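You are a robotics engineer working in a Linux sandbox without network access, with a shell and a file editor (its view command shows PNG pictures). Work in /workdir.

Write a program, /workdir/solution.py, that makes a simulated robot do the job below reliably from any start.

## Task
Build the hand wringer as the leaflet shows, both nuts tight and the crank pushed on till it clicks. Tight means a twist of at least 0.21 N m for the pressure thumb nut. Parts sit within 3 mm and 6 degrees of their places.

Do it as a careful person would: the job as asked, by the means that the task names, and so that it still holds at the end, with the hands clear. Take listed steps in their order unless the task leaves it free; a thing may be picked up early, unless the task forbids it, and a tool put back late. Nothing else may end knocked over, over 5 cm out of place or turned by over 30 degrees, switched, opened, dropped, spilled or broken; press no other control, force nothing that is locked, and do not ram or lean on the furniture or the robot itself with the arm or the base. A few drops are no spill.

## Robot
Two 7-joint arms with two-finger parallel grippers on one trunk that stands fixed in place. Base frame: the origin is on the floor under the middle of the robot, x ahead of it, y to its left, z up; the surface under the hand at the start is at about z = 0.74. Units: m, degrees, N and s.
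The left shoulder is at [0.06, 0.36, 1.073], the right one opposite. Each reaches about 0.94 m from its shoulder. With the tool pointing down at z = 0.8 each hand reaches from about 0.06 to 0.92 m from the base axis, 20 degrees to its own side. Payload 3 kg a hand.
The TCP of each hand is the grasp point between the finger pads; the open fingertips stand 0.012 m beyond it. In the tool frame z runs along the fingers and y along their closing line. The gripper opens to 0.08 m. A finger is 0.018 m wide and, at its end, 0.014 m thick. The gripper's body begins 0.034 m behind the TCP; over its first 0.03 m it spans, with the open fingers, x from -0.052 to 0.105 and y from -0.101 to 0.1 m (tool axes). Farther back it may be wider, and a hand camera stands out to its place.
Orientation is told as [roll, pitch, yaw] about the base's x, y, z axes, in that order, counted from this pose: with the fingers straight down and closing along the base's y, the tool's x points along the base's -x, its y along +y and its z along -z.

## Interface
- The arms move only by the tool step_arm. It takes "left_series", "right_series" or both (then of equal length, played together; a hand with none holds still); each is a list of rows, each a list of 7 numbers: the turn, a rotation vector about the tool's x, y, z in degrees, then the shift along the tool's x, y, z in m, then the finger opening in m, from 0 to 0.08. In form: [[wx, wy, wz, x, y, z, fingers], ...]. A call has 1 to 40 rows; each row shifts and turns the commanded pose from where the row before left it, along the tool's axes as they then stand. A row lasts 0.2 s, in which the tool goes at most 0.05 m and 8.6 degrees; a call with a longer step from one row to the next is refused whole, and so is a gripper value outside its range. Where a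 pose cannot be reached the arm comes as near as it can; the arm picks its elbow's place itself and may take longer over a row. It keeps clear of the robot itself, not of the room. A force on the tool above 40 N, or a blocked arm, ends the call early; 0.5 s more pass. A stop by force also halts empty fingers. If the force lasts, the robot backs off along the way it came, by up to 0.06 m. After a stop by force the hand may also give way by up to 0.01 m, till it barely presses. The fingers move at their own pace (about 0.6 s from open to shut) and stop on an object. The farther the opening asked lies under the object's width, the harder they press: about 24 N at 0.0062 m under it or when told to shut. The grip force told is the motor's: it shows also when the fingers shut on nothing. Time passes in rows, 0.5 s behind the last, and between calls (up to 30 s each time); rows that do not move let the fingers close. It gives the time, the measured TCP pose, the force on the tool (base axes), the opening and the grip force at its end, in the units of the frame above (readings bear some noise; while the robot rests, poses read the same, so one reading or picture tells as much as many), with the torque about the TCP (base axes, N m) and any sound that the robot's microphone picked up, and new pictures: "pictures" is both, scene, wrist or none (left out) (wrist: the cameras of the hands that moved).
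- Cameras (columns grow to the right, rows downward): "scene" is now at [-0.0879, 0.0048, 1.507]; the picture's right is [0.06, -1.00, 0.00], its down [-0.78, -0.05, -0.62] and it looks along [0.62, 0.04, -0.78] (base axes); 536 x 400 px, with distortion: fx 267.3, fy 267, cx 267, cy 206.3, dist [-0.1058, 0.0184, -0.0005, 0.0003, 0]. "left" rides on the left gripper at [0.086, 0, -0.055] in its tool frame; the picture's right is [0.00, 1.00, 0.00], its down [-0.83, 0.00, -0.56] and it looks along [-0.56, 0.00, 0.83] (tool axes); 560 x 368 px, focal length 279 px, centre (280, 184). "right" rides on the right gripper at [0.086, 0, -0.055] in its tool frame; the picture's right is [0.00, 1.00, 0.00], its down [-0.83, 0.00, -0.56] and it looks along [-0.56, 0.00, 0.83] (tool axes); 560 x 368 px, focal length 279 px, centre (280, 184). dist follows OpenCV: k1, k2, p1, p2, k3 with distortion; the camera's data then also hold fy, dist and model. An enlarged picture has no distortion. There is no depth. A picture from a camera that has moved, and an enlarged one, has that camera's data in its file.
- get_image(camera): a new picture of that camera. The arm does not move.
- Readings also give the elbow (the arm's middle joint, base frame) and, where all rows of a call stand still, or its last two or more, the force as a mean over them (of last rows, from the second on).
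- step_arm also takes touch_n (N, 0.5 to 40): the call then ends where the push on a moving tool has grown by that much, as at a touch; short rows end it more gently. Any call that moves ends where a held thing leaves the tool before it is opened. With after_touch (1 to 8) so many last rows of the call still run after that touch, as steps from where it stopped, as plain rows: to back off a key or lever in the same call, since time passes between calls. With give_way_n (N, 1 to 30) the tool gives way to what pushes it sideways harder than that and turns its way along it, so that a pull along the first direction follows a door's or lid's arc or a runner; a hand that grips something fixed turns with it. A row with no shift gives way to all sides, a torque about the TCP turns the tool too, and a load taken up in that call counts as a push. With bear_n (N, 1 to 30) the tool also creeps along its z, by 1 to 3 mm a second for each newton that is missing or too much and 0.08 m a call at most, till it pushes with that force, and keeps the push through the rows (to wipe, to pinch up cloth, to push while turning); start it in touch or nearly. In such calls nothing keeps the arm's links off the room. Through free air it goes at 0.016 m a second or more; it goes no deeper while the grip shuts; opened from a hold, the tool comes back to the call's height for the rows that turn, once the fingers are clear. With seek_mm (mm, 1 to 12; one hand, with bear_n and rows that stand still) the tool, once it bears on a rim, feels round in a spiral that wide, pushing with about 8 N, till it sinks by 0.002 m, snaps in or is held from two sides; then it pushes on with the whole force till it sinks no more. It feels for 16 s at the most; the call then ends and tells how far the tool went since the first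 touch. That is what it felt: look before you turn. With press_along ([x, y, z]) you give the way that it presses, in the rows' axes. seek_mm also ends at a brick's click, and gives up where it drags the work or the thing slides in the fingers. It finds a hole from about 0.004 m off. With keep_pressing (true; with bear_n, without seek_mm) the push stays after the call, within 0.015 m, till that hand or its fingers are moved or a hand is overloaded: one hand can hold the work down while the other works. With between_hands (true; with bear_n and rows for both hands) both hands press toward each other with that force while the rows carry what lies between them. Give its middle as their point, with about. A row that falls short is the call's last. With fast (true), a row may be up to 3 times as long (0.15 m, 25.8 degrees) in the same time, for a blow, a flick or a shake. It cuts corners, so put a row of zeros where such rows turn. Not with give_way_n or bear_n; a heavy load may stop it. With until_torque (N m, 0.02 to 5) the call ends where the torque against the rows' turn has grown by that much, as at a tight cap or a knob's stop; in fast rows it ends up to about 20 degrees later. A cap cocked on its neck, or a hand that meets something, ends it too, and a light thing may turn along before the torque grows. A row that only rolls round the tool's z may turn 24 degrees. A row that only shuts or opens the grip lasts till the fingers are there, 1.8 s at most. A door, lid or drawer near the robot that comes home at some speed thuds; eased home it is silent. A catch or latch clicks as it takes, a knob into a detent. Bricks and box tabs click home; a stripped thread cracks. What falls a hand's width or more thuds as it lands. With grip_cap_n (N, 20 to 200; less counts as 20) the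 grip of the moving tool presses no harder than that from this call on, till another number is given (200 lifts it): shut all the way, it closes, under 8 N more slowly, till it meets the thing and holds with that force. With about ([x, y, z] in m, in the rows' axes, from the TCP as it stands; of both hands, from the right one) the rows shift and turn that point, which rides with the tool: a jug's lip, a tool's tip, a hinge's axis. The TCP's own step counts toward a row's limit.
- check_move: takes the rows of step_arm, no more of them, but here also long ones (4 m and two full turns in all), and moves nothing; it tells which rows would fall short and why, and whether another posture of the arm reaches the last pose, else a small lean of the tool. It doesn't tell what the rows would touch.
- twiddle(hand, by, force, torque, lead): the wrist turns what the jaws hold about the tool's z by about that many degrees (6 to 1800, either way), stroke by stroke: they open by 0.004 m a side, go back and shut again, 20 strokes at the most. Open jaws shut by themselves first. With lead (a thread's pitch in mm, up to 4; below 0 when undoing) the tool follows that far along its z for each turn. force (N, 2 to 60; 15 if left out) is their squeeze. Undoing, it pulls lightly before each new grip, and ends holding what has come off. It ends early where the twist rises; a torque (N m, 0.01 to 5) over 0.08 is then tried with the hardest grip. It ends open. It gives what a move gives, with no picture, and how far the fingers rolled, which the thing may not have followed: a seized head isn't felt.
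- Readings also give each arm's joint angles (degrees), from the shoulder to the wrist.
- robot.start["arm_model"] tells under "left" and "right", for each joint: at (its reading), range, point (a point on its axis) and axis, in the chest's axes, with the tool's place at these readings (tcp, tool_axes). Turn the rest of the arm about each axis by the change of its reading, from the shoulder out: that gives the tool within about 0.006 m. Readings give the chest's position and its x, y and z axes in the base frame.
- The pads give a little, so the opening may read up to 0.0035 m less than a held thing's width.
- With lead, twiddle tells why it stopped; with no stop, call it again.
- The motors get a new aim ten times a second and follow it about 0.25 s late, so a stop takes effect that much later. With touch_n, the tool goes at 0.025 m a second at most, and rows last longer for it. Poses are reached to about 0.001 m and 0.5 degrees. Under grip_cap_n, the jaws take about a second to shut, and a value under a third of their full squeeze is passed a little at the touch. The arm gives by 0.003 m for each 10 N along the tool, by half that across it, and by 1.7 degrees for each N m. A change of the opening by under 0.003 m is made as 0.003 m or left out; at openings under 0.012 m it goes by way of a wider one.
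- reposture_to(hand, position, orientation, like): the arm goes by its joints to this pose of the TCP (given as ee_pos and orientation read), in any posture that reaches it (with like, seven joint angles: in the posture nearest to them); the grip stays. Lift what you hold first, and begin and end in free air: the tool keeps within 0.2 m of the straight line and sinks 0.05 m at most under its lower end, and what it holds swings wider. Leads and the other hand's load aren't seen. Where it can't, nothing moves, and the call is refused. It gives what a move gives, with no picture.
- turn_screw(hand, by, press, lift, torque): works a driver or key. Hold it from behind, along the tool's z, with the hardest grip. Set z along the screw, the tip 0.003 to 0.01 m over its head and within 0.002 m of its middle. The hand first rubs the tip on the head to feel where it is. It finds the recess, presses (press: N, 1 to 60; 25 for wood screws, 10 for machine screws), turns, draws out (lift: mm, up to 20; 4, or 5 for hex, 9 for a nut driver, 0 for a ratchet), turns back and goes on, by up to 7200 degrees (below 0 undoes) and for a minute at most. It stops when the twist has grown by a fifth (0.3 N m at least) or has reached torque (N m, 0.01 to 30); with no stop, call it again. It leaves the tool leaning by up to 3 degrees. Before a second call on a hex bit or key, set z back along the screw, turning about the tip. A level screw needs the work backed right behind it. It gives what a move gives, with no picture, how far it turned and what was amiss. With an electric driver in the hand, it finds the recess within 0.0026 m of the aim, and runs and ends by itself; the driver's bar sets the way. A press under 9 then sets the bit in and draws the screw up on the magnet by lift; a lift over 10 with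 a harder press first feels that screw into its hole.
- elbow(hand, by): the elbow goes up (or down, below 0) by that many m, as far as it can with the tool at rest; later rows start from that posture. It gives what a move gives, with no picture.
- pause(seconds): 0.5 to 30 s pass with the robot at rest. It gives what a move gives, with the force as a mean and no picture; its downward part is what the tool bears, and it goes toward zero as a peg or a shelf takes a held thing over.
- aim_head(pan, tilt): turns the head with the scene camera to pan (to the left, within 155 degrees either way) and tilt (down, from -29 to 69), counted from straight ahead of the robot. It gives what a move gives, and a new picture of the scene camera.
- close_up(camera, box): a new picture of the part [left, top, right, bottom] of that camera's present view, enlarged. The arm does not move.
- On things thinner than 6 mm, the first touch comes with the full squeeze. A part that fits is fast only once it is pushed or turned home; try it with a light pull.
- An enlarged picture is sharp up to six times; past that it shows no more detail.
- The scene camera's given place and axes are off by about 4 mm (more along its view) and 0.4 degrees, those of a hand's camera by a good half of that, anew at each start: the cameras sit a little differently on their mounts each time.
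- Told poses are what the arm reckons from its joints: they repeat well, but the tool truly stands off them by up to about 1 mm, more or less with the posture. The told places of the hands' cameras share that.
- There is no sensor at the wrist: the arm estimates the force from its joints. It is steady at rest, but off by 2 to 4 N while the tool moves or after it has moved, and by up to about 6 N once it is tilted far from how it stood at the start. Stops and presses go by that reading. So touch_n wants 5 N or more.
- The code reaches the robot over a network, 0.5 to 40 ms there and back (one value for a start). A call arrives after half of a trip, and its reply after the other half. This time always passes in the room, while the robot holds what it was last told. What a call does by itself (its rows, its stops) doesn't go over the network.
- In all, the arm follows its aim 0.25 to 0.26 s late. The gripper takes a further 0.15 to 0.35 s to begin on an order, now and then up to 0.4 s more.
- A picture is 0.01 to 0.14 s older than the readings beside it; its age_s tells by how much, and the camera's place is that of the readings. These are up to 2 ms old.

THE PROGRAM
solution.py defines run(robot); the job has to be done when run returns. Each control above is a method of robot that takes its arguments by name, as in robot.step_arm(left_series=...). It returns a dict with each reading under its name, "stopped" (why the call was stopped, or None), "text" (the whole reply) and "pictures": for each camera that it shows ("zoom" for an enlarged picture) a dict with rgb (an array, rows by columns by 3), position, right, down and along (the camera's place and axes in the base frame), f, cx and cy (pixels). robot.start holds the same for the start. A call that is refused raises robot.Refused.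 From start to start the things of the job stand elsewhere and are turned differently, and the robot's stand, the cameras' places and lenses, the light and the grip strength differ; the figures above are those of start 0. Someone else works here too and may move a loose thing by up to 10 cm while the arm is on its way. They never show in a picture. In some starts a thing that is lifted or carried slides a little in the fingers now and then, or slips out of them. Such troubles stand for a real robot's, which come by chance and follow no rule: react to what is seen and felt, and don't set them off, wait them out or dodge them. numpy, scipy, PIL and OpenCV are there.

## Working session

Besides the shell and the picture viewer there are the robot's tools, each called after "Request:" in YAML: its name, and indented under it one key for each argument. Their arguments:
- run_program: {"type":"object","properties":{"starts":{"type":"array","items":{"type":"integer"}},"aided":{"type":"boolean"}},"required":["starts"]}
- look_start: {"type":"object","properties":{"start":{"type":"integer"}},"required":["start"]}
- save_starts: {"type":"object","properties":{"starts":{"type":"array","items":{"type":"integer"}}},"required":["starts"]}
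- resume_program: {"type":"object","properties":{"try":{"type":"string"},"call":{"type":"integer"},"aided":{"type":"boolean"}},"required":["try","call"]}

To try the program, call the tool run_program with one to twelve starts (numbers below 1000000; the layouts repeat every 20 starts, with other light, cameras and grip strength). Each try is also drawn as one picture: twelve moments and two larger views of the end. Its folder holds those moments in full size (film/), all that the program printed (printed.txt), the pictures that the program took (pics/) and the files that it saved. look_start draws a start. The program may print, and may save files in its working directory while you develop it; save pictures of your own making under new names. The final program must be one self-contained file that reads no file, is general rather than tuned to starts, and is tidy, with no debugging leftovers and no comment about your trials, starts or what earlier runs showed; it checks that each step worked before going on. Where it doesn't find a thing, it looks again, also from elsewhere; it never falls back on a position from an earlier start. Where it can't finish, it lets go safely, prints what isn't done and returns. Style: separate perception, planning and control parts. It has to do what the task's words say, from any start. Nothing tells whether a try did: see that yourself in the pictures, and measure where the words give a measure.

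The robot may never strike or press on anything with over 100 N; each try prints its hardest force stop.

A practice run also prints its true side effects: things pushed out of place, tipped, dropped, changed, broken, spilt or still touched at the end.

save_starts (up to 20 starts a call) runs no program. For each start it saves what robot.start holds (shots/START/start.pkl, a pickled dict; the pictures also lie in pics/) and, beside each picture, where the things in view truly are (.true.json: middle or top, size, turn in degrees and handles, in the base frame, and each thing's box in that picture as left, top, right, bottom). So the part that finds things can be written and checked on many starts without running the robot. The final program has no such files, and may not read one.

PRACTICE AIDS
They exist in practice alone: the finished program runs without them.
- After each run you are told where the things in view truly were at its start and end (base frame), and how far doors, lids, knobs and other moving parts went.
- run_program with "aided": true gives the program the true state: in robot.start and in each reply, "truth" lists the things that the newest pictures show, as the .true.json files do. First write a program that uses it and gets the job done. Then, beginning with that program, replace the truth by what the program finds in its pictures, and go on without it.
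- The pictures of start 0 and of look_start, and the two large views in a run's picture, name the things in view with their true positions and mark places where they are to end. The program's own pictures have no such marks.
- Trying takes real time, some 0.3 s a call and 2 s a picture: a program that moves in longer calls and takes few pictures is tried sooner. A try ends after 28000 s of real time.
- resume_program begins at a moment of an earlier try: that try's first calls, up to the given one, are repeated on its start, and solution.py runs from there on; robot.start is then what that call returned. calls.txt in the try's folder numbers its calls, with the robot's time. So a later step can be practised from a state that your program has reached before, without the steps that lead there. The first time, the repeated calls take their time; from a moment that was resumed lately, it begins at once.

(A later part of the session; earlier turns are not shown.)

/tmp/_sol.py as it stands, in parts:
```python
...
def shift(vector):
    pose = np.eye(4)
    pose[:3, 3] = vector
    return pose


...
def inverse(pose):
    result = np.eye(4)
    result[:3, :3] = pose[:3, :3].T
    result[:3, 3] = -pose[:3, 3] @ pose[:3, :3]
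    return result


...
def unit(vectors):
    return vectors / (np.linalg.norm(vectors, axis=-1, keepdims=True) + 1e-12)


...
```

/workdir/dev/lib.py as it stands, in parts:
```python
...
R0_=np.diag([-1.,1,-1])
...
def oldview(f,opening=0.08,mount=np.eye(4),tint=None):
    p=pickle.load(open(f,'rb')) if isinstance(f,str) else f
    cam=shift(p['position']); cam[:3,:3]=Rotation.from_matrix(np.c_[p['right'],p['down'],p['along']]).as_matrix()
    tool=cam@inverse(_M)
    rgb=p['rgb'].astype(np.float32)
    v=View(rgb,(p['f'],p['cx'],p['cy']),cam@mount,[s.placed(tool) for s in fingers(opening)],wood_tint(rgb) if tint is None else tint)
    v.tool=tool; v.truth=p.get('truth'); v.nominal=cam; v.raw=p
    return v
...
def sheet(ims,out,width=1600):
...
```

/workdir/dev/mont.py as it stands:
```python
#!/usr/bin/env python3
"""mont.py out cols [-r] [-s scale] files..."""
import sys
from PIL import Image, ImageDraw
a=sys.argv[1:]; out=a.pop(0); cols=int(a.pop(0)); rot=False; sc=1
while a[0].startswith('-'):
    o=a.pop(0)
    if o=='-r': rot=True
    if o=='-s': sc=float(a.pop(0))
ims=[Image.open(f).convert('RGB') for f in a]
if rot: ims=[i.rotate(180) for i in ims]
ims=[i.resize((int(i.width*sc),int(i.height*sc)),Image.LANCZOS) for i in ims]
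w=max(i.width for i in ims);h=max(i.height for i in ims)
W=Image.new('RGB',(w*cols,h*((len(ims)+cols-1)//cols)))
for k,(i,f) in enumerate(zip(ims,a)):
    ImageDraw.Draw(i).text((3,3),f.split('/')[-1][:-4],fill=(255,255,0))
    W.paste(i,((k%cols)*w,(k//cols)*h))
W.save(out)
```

View /tmp/a.png

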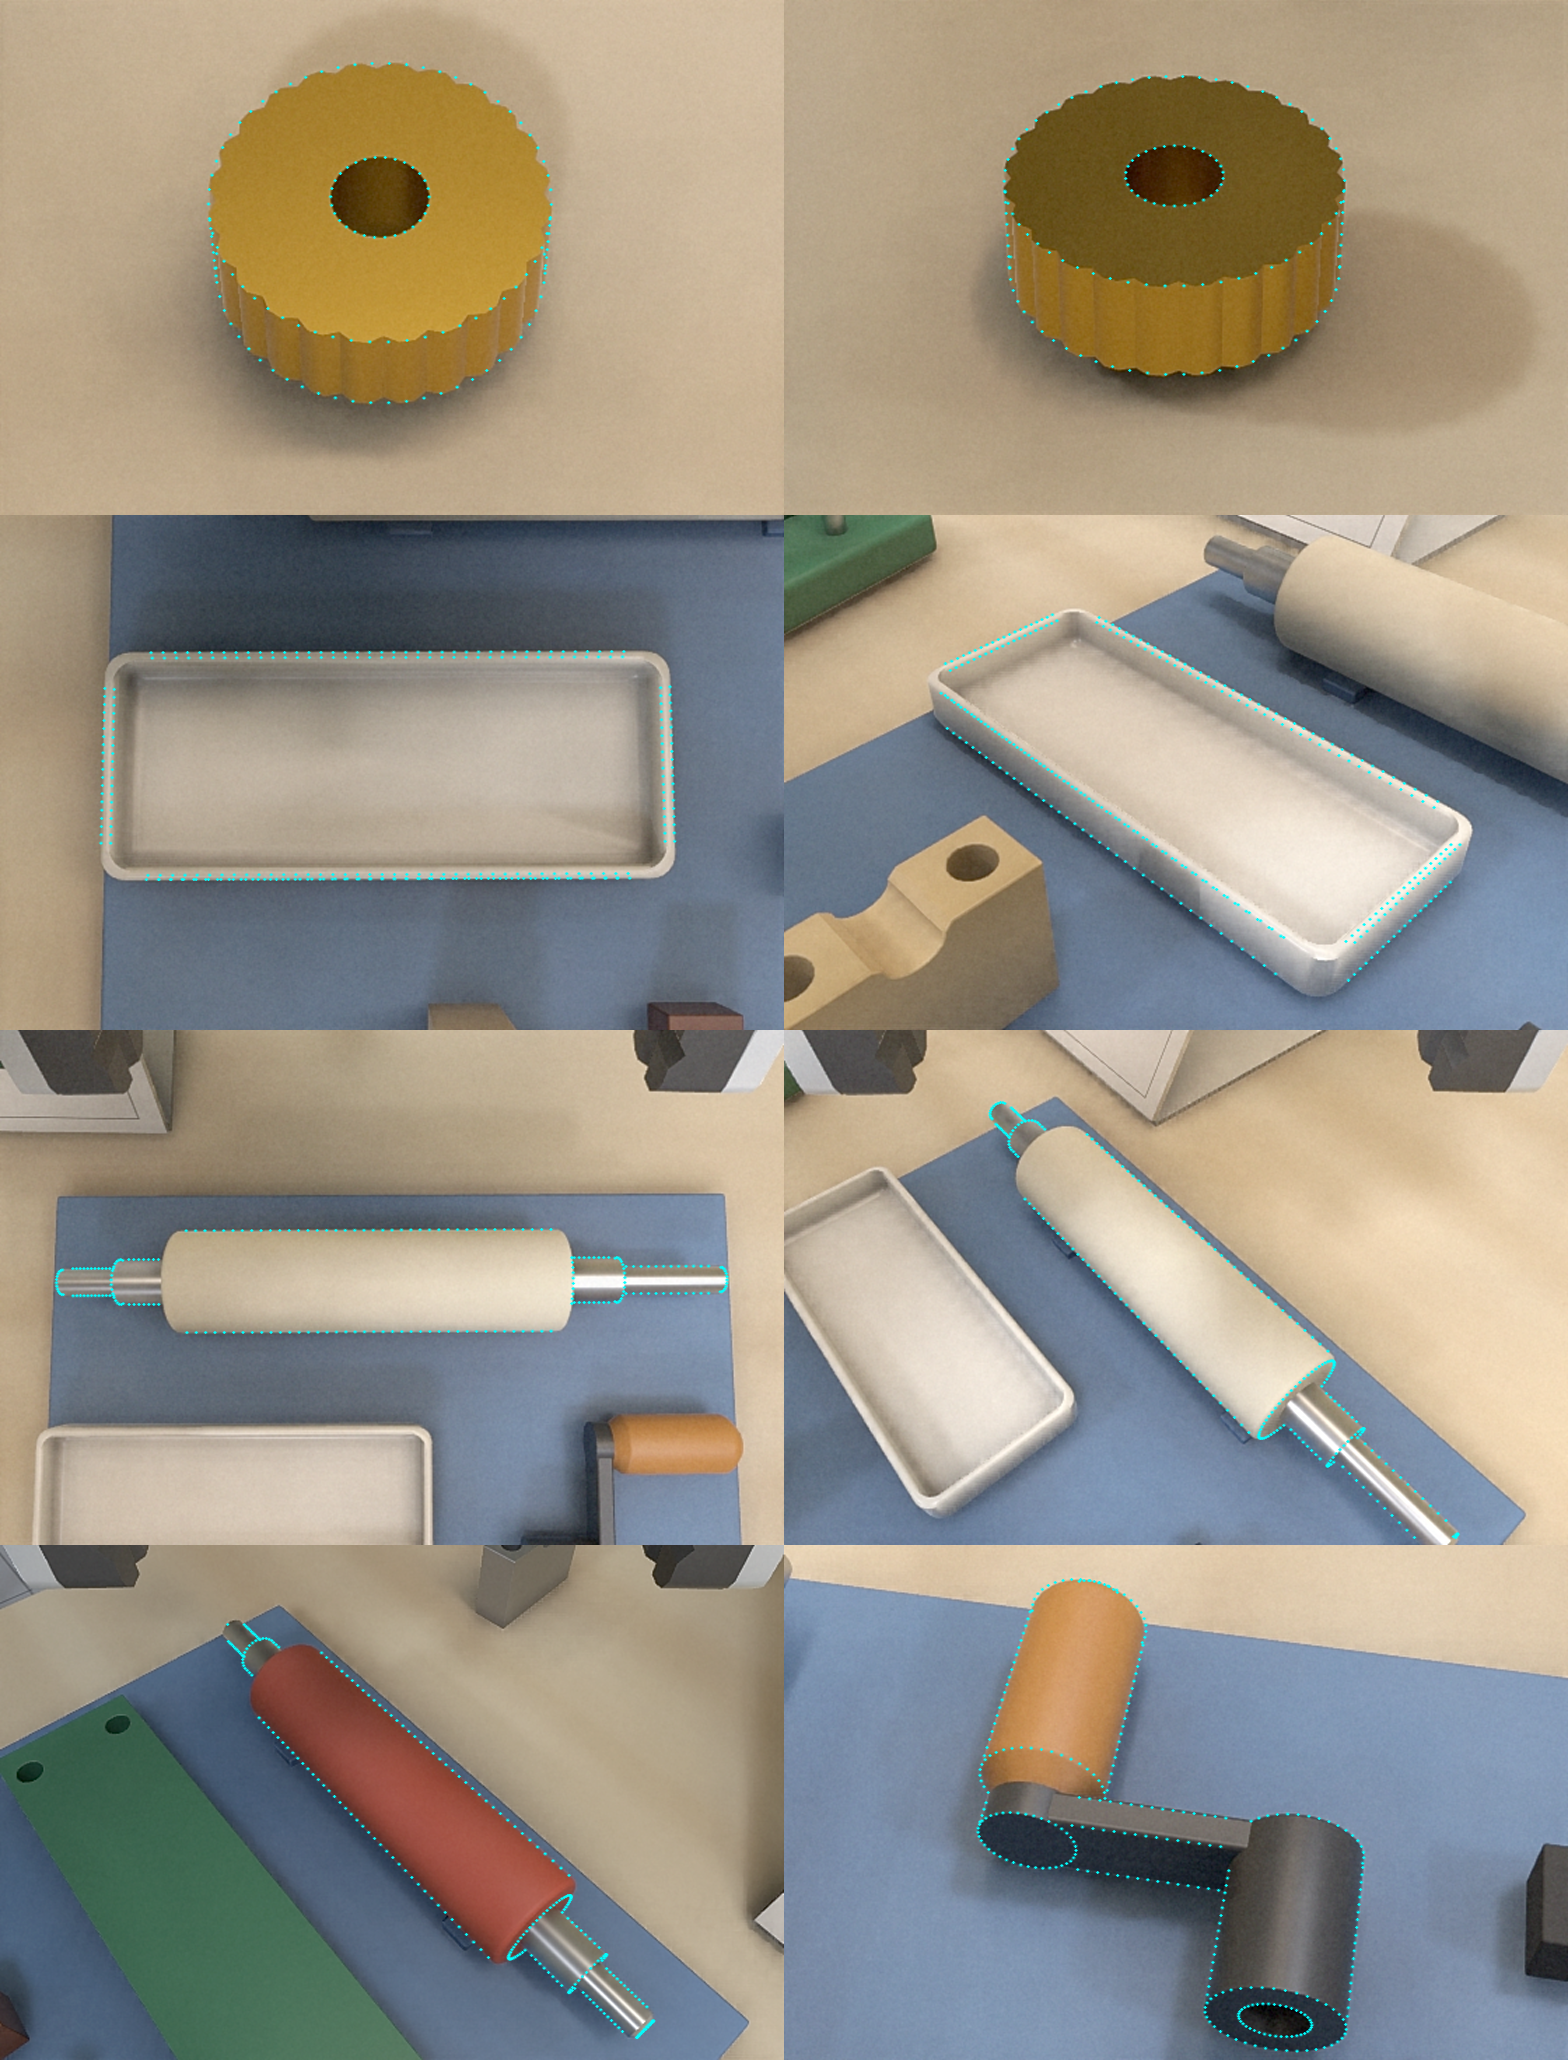

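```bash
cd /workdir
cat > /tmp/t.py <<'E'
exec(open('/workdir/dev/lib.py').read())
for s in range(0,20,3):
    st=pickle.load(open(f'/workdir/shots/{s}/start.pkl','rb'))
    o=[]
    for h in('left','right'):
        p=st['pictures'][h]
        tool=shift(st[h+'_ee_pos']); tool[:3,:3]=Rotation.from_euler('xyz',st[h+'_orientation'],degrees=True).as_matrix()@R0_
        cam=shift(p['position']); cam[:3,:3]=np.c_[p['right'],p['down'],p['along']]
        m=inverse(tool)@cam; o.append((m[:3,3]*1e3,m[:3,2]*100,round(p['f'],1),p['cx'],p['rgb'].shape[:2],st[h+'_orientation']))
    print(s,*o)
print(st.keys())
ims=[]
for s in (2,18):
  for h in('left','right'):
    p=pickle.load(open(f'/workdir/runs/009_start{s}/sv_{h}1.pkl','rb')); ims.append(cv2.resize(np.ascontiguousarray(p['rgb'][::-1,::-1,::-1]),None,fx=.7,fy=.7,interpolation=cv2.INTER_AREA))
sheet(ims,'/tmp/a.png')
E
python /tmp/t.py
```

```text
0 (array([ 84.8,   1.2, -54.8]), array([-56.18,  -0.03,  82.73]), 279.1, 280.0, (368, 560), [0.0, 0.0, 0.0]) (array([ 84.5,   0.3, -55.1]), array([-56.23,   0.04,  82.69]), 279.1, 280.0, (368, 560), [0.0, 0.0, 0.0])
3 (array([ 86.7,  -0.5, -54.8]), array([-56.22,  -0.03,  82.7 ]), 279.1, 280.0, (368, 560), [0.0, 0.0, 0.0]) (array([ 86.5 ,   0.25, -55.2 ]), array([-56.19,  -0.12,  82.72]), 279.1, 280.0, (368, 560), [0.0, 0.0, 0.1])
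6 (array([ 83.9 ,   0.85, -55.1 ]), array([-56.23,  -0.16,  82.7 ]), 279.1, 280.0, (368, 560), [0.0, 0.0, 0.1]) (array([ 84.5,  -0.5, -55.1]), array([-56.25,  -0.16,  82.69]), 279.1, 280.0, (368, 560), [0.0, 0.0, 0.0])
9 (array([ 87.  ,  -0.85, -55.15]), array([-56.24,   0.08,  82.69]), 279.1, 280.0, (368, 560), [0.0, 0.1, 0.1]) (array([ 86.8,   0.3, -55.3]), array([-56.33,   0.09,  82.63]), 279.1, 280.0, (368, 560), [0.1, 0.0, 0.0])
12 (array([ 84.5,   0.7, -55. ]), array([-56.16,   0.14,  82.74]), 279.1, 280.0, (368, 560), [0.0, 0.0, 0.0]) (array([ 84.8 ,   0.15, -55.2 ]), array([-56.17,   0.05,  82.73]), 279.1, 280.0, (368, 560), [0.0, 0.0, 0.1])
15 (array([ 84. ,   0.4, -55. ]), array([-56.25,  -0.08,  82.68]), 279.1, 280.0, (368, 560), [0.0, 0.0, 0.0]) (array([ 84.7,  -0.6, -55.1]), array([-56.35,  -0.11,  82.61]), 279.1, 280.0, (368, 560), [0.0, 0.0, 0.0])
18 (array([ 85.  ,  -1.7 , -55.05]), array([-56.3 ,  -0.04,  82.65]), 279.1, 280.0, (368, 560), [0.1, -0.1, -0.2]) (array([ 86.2,  -1.3, -55.4]), array([-56.33,  -0.01,  82.63]), 279.1, 280.0, (368, 560), [0.0, 0.0, 0.0])
dict_keys(['stopped', 'text', 'time', 'left_ee_pos', 'left_orientation', 'left_wrist_force', 'left_torque', 'left_width', 'left_finger_force', 'left_joint angles', 'left_elbow', 'right_ee_pos', 'right_orientation', 'right_wrist_force', 'right_torque', 'right_width', 'right_finger_force', 'right_joint angles', 'right_elbow', 'chest position', 'chest axes', 'head pan, tilt', 'pictures', 'arm_model'])
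```

View /tmp/a.png

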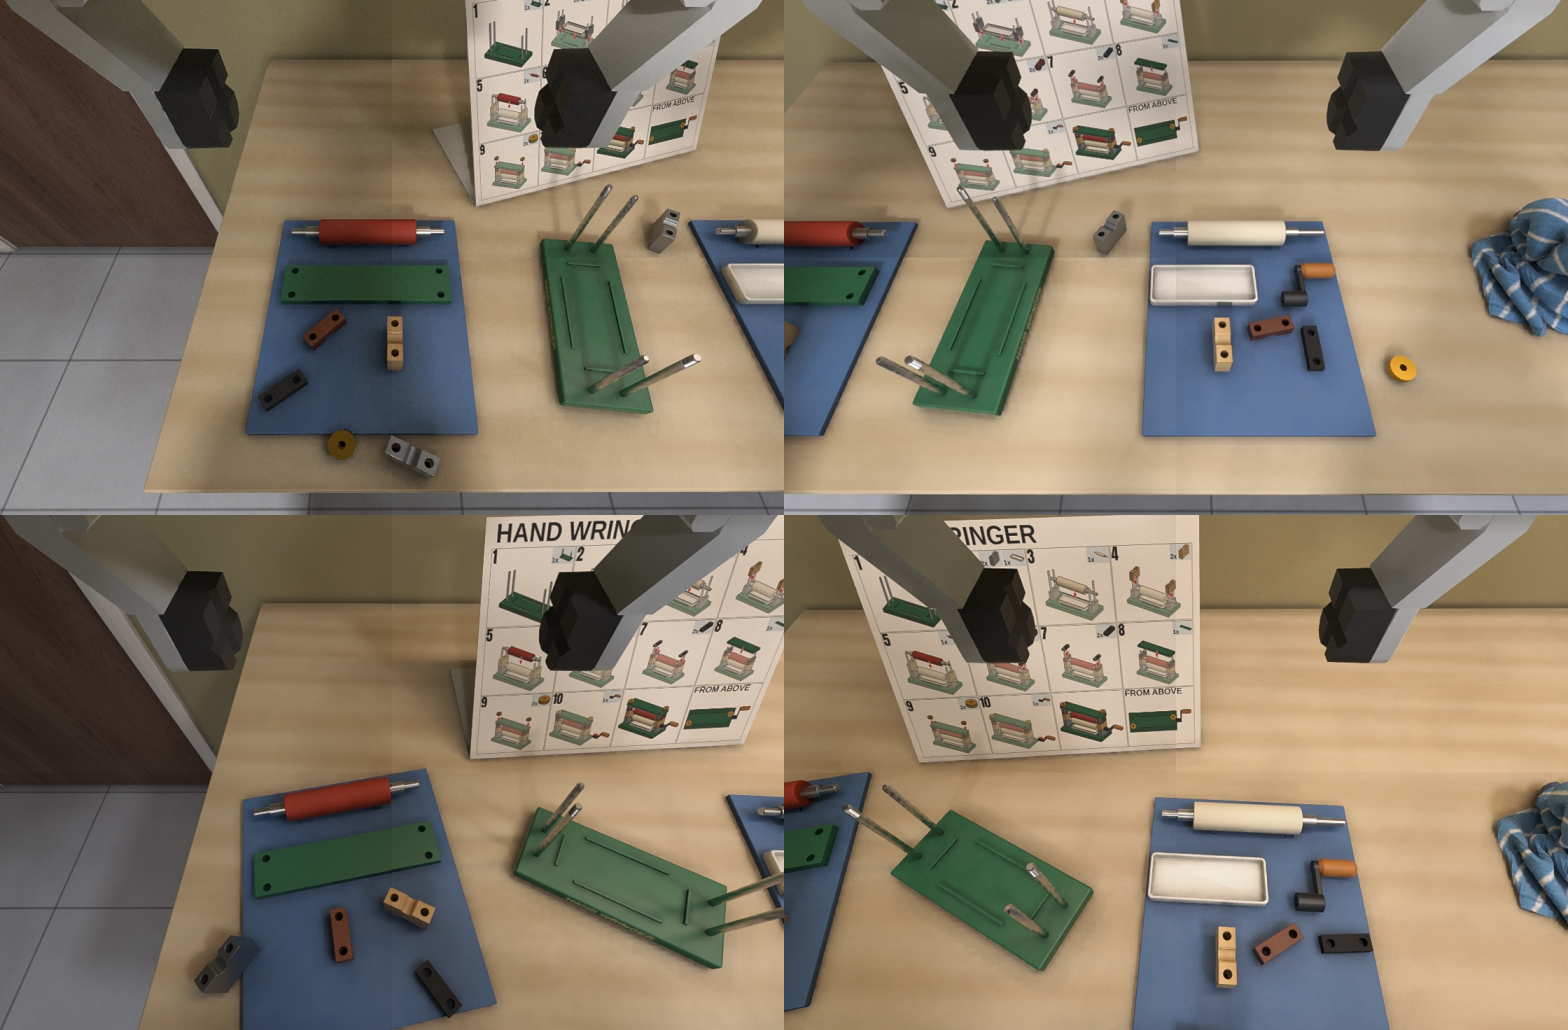

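```bash
cd /workdir && cat > /tmp/t.py <<'E'
exec(open('/workdir/dev/lib.py').read())
def tri(s,ul,ur):
    A=[];b=[]
    for h,u in(('left',ul),('right',ur)):
        v=oldview(f'/workdir/runs/009_start{s}/sv_{h}1.pkl')
        px=np.array([1119,735])-np.array(u)/0.7
        d=unit(v.camera[:3,:3]@np.r_[(px-v.centre)/v.f,1]); M=np.eye(3)-np.outer(d,d); A.append(M); b.append(M@v.eye)
    return np.linalg.lstsq(np.vstack(A),np.concatenate(b),rcond=None)[0]
a=tri(18,(470,758-515),(920-784,762-515)); b=tri(18,(744,743-515),(1201-784,747-515)); c=tri(18,(497,547-515),(864-784,549-515))
print(a*1e3,b*1e3,c*1e3,np.linalg.norm(a-b))
a=tri(2,(475,206),(946-784,208)); b=tri(2,(696,150),(1198-784,152)); print(a*1e3,b*1e3,np.linalg.norm(a-b))
import json
for s in (0,2,18):
    st=pickle.load(open(f'/workdir/shots/{s}/start.pkl','rb')); p=st['pictures']['scene']; print({k:v for k,v in p.items() if k!='rgb'})
    cv2.imwrite(f'/tmp/s{s}.png',cv2.resize(p['rgb'][:230,130:400,::-1],None,fx=2,fy=2,interpolation=cv2.INTER_CUBIC))
E
python /tmp/t.py; python dev/mont.py /tmp/a.png 3 /tmp/s0.png /tmp/s2.png /tmp/s18.png
```

```text
[810.79 180.55 741.15] [ 836.42 -239.39  742.53] [957.35 171.29 973.85] 0.42072309443136036
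[883.8  165.4  741.93] [1011.51 -238.98  742.29] 0.42406869063949615
{'position': array([-0.09,  0.  ,  1.51]), 'right': array([ 0.06, -1.  ,  0.  ]), 'down': array([-0.78, -0.05, -0.62]), 'along': array([ 0.62,  0.04, -0.78]), 'f': 267.3, 'cx': 267.0, 'cy': 206.3, 'fy': 267.0, 'dist': array([-0.11,  0.02, -0.  ,  0.  ,  0.  ]), 'model': 'radial', 'age_s': 0.027}
{'position': array([-0.08, -0.  ,  1.52]), 'right': array([-0.02, -1.  ,  0.  ]), 'down': array([-0.69,  0.02, -0.72]), 'along': array([ 0.72, -0.02, -0.69]), 'f': 299.4, 'cx': 267.0, 'cy': 206.3, 'fy': 299.1, 'dist': array([-0.11,  0.02, -0.  ,  0.  ,  0.  ]), 'model': 'radial', 'age_s': 0.022}
{'position': array([-0.08,  0.  ,  1.51]), 'right': array([ 0.05, -1.  ,  0.  ]), 'down': array([-0.73, -0.04, -0.68]), 'along': array([ 0.68,  0.03, -0.73]), 'f': 276.3, 'cx': 267.0, 'cy': 206.3, 'fy': 276.1, 'dist': array([-0.11,  0.02, -0.  ,  0.  ,  0.  ]), 'model': 'radial', 'age_s': 0.052}
```

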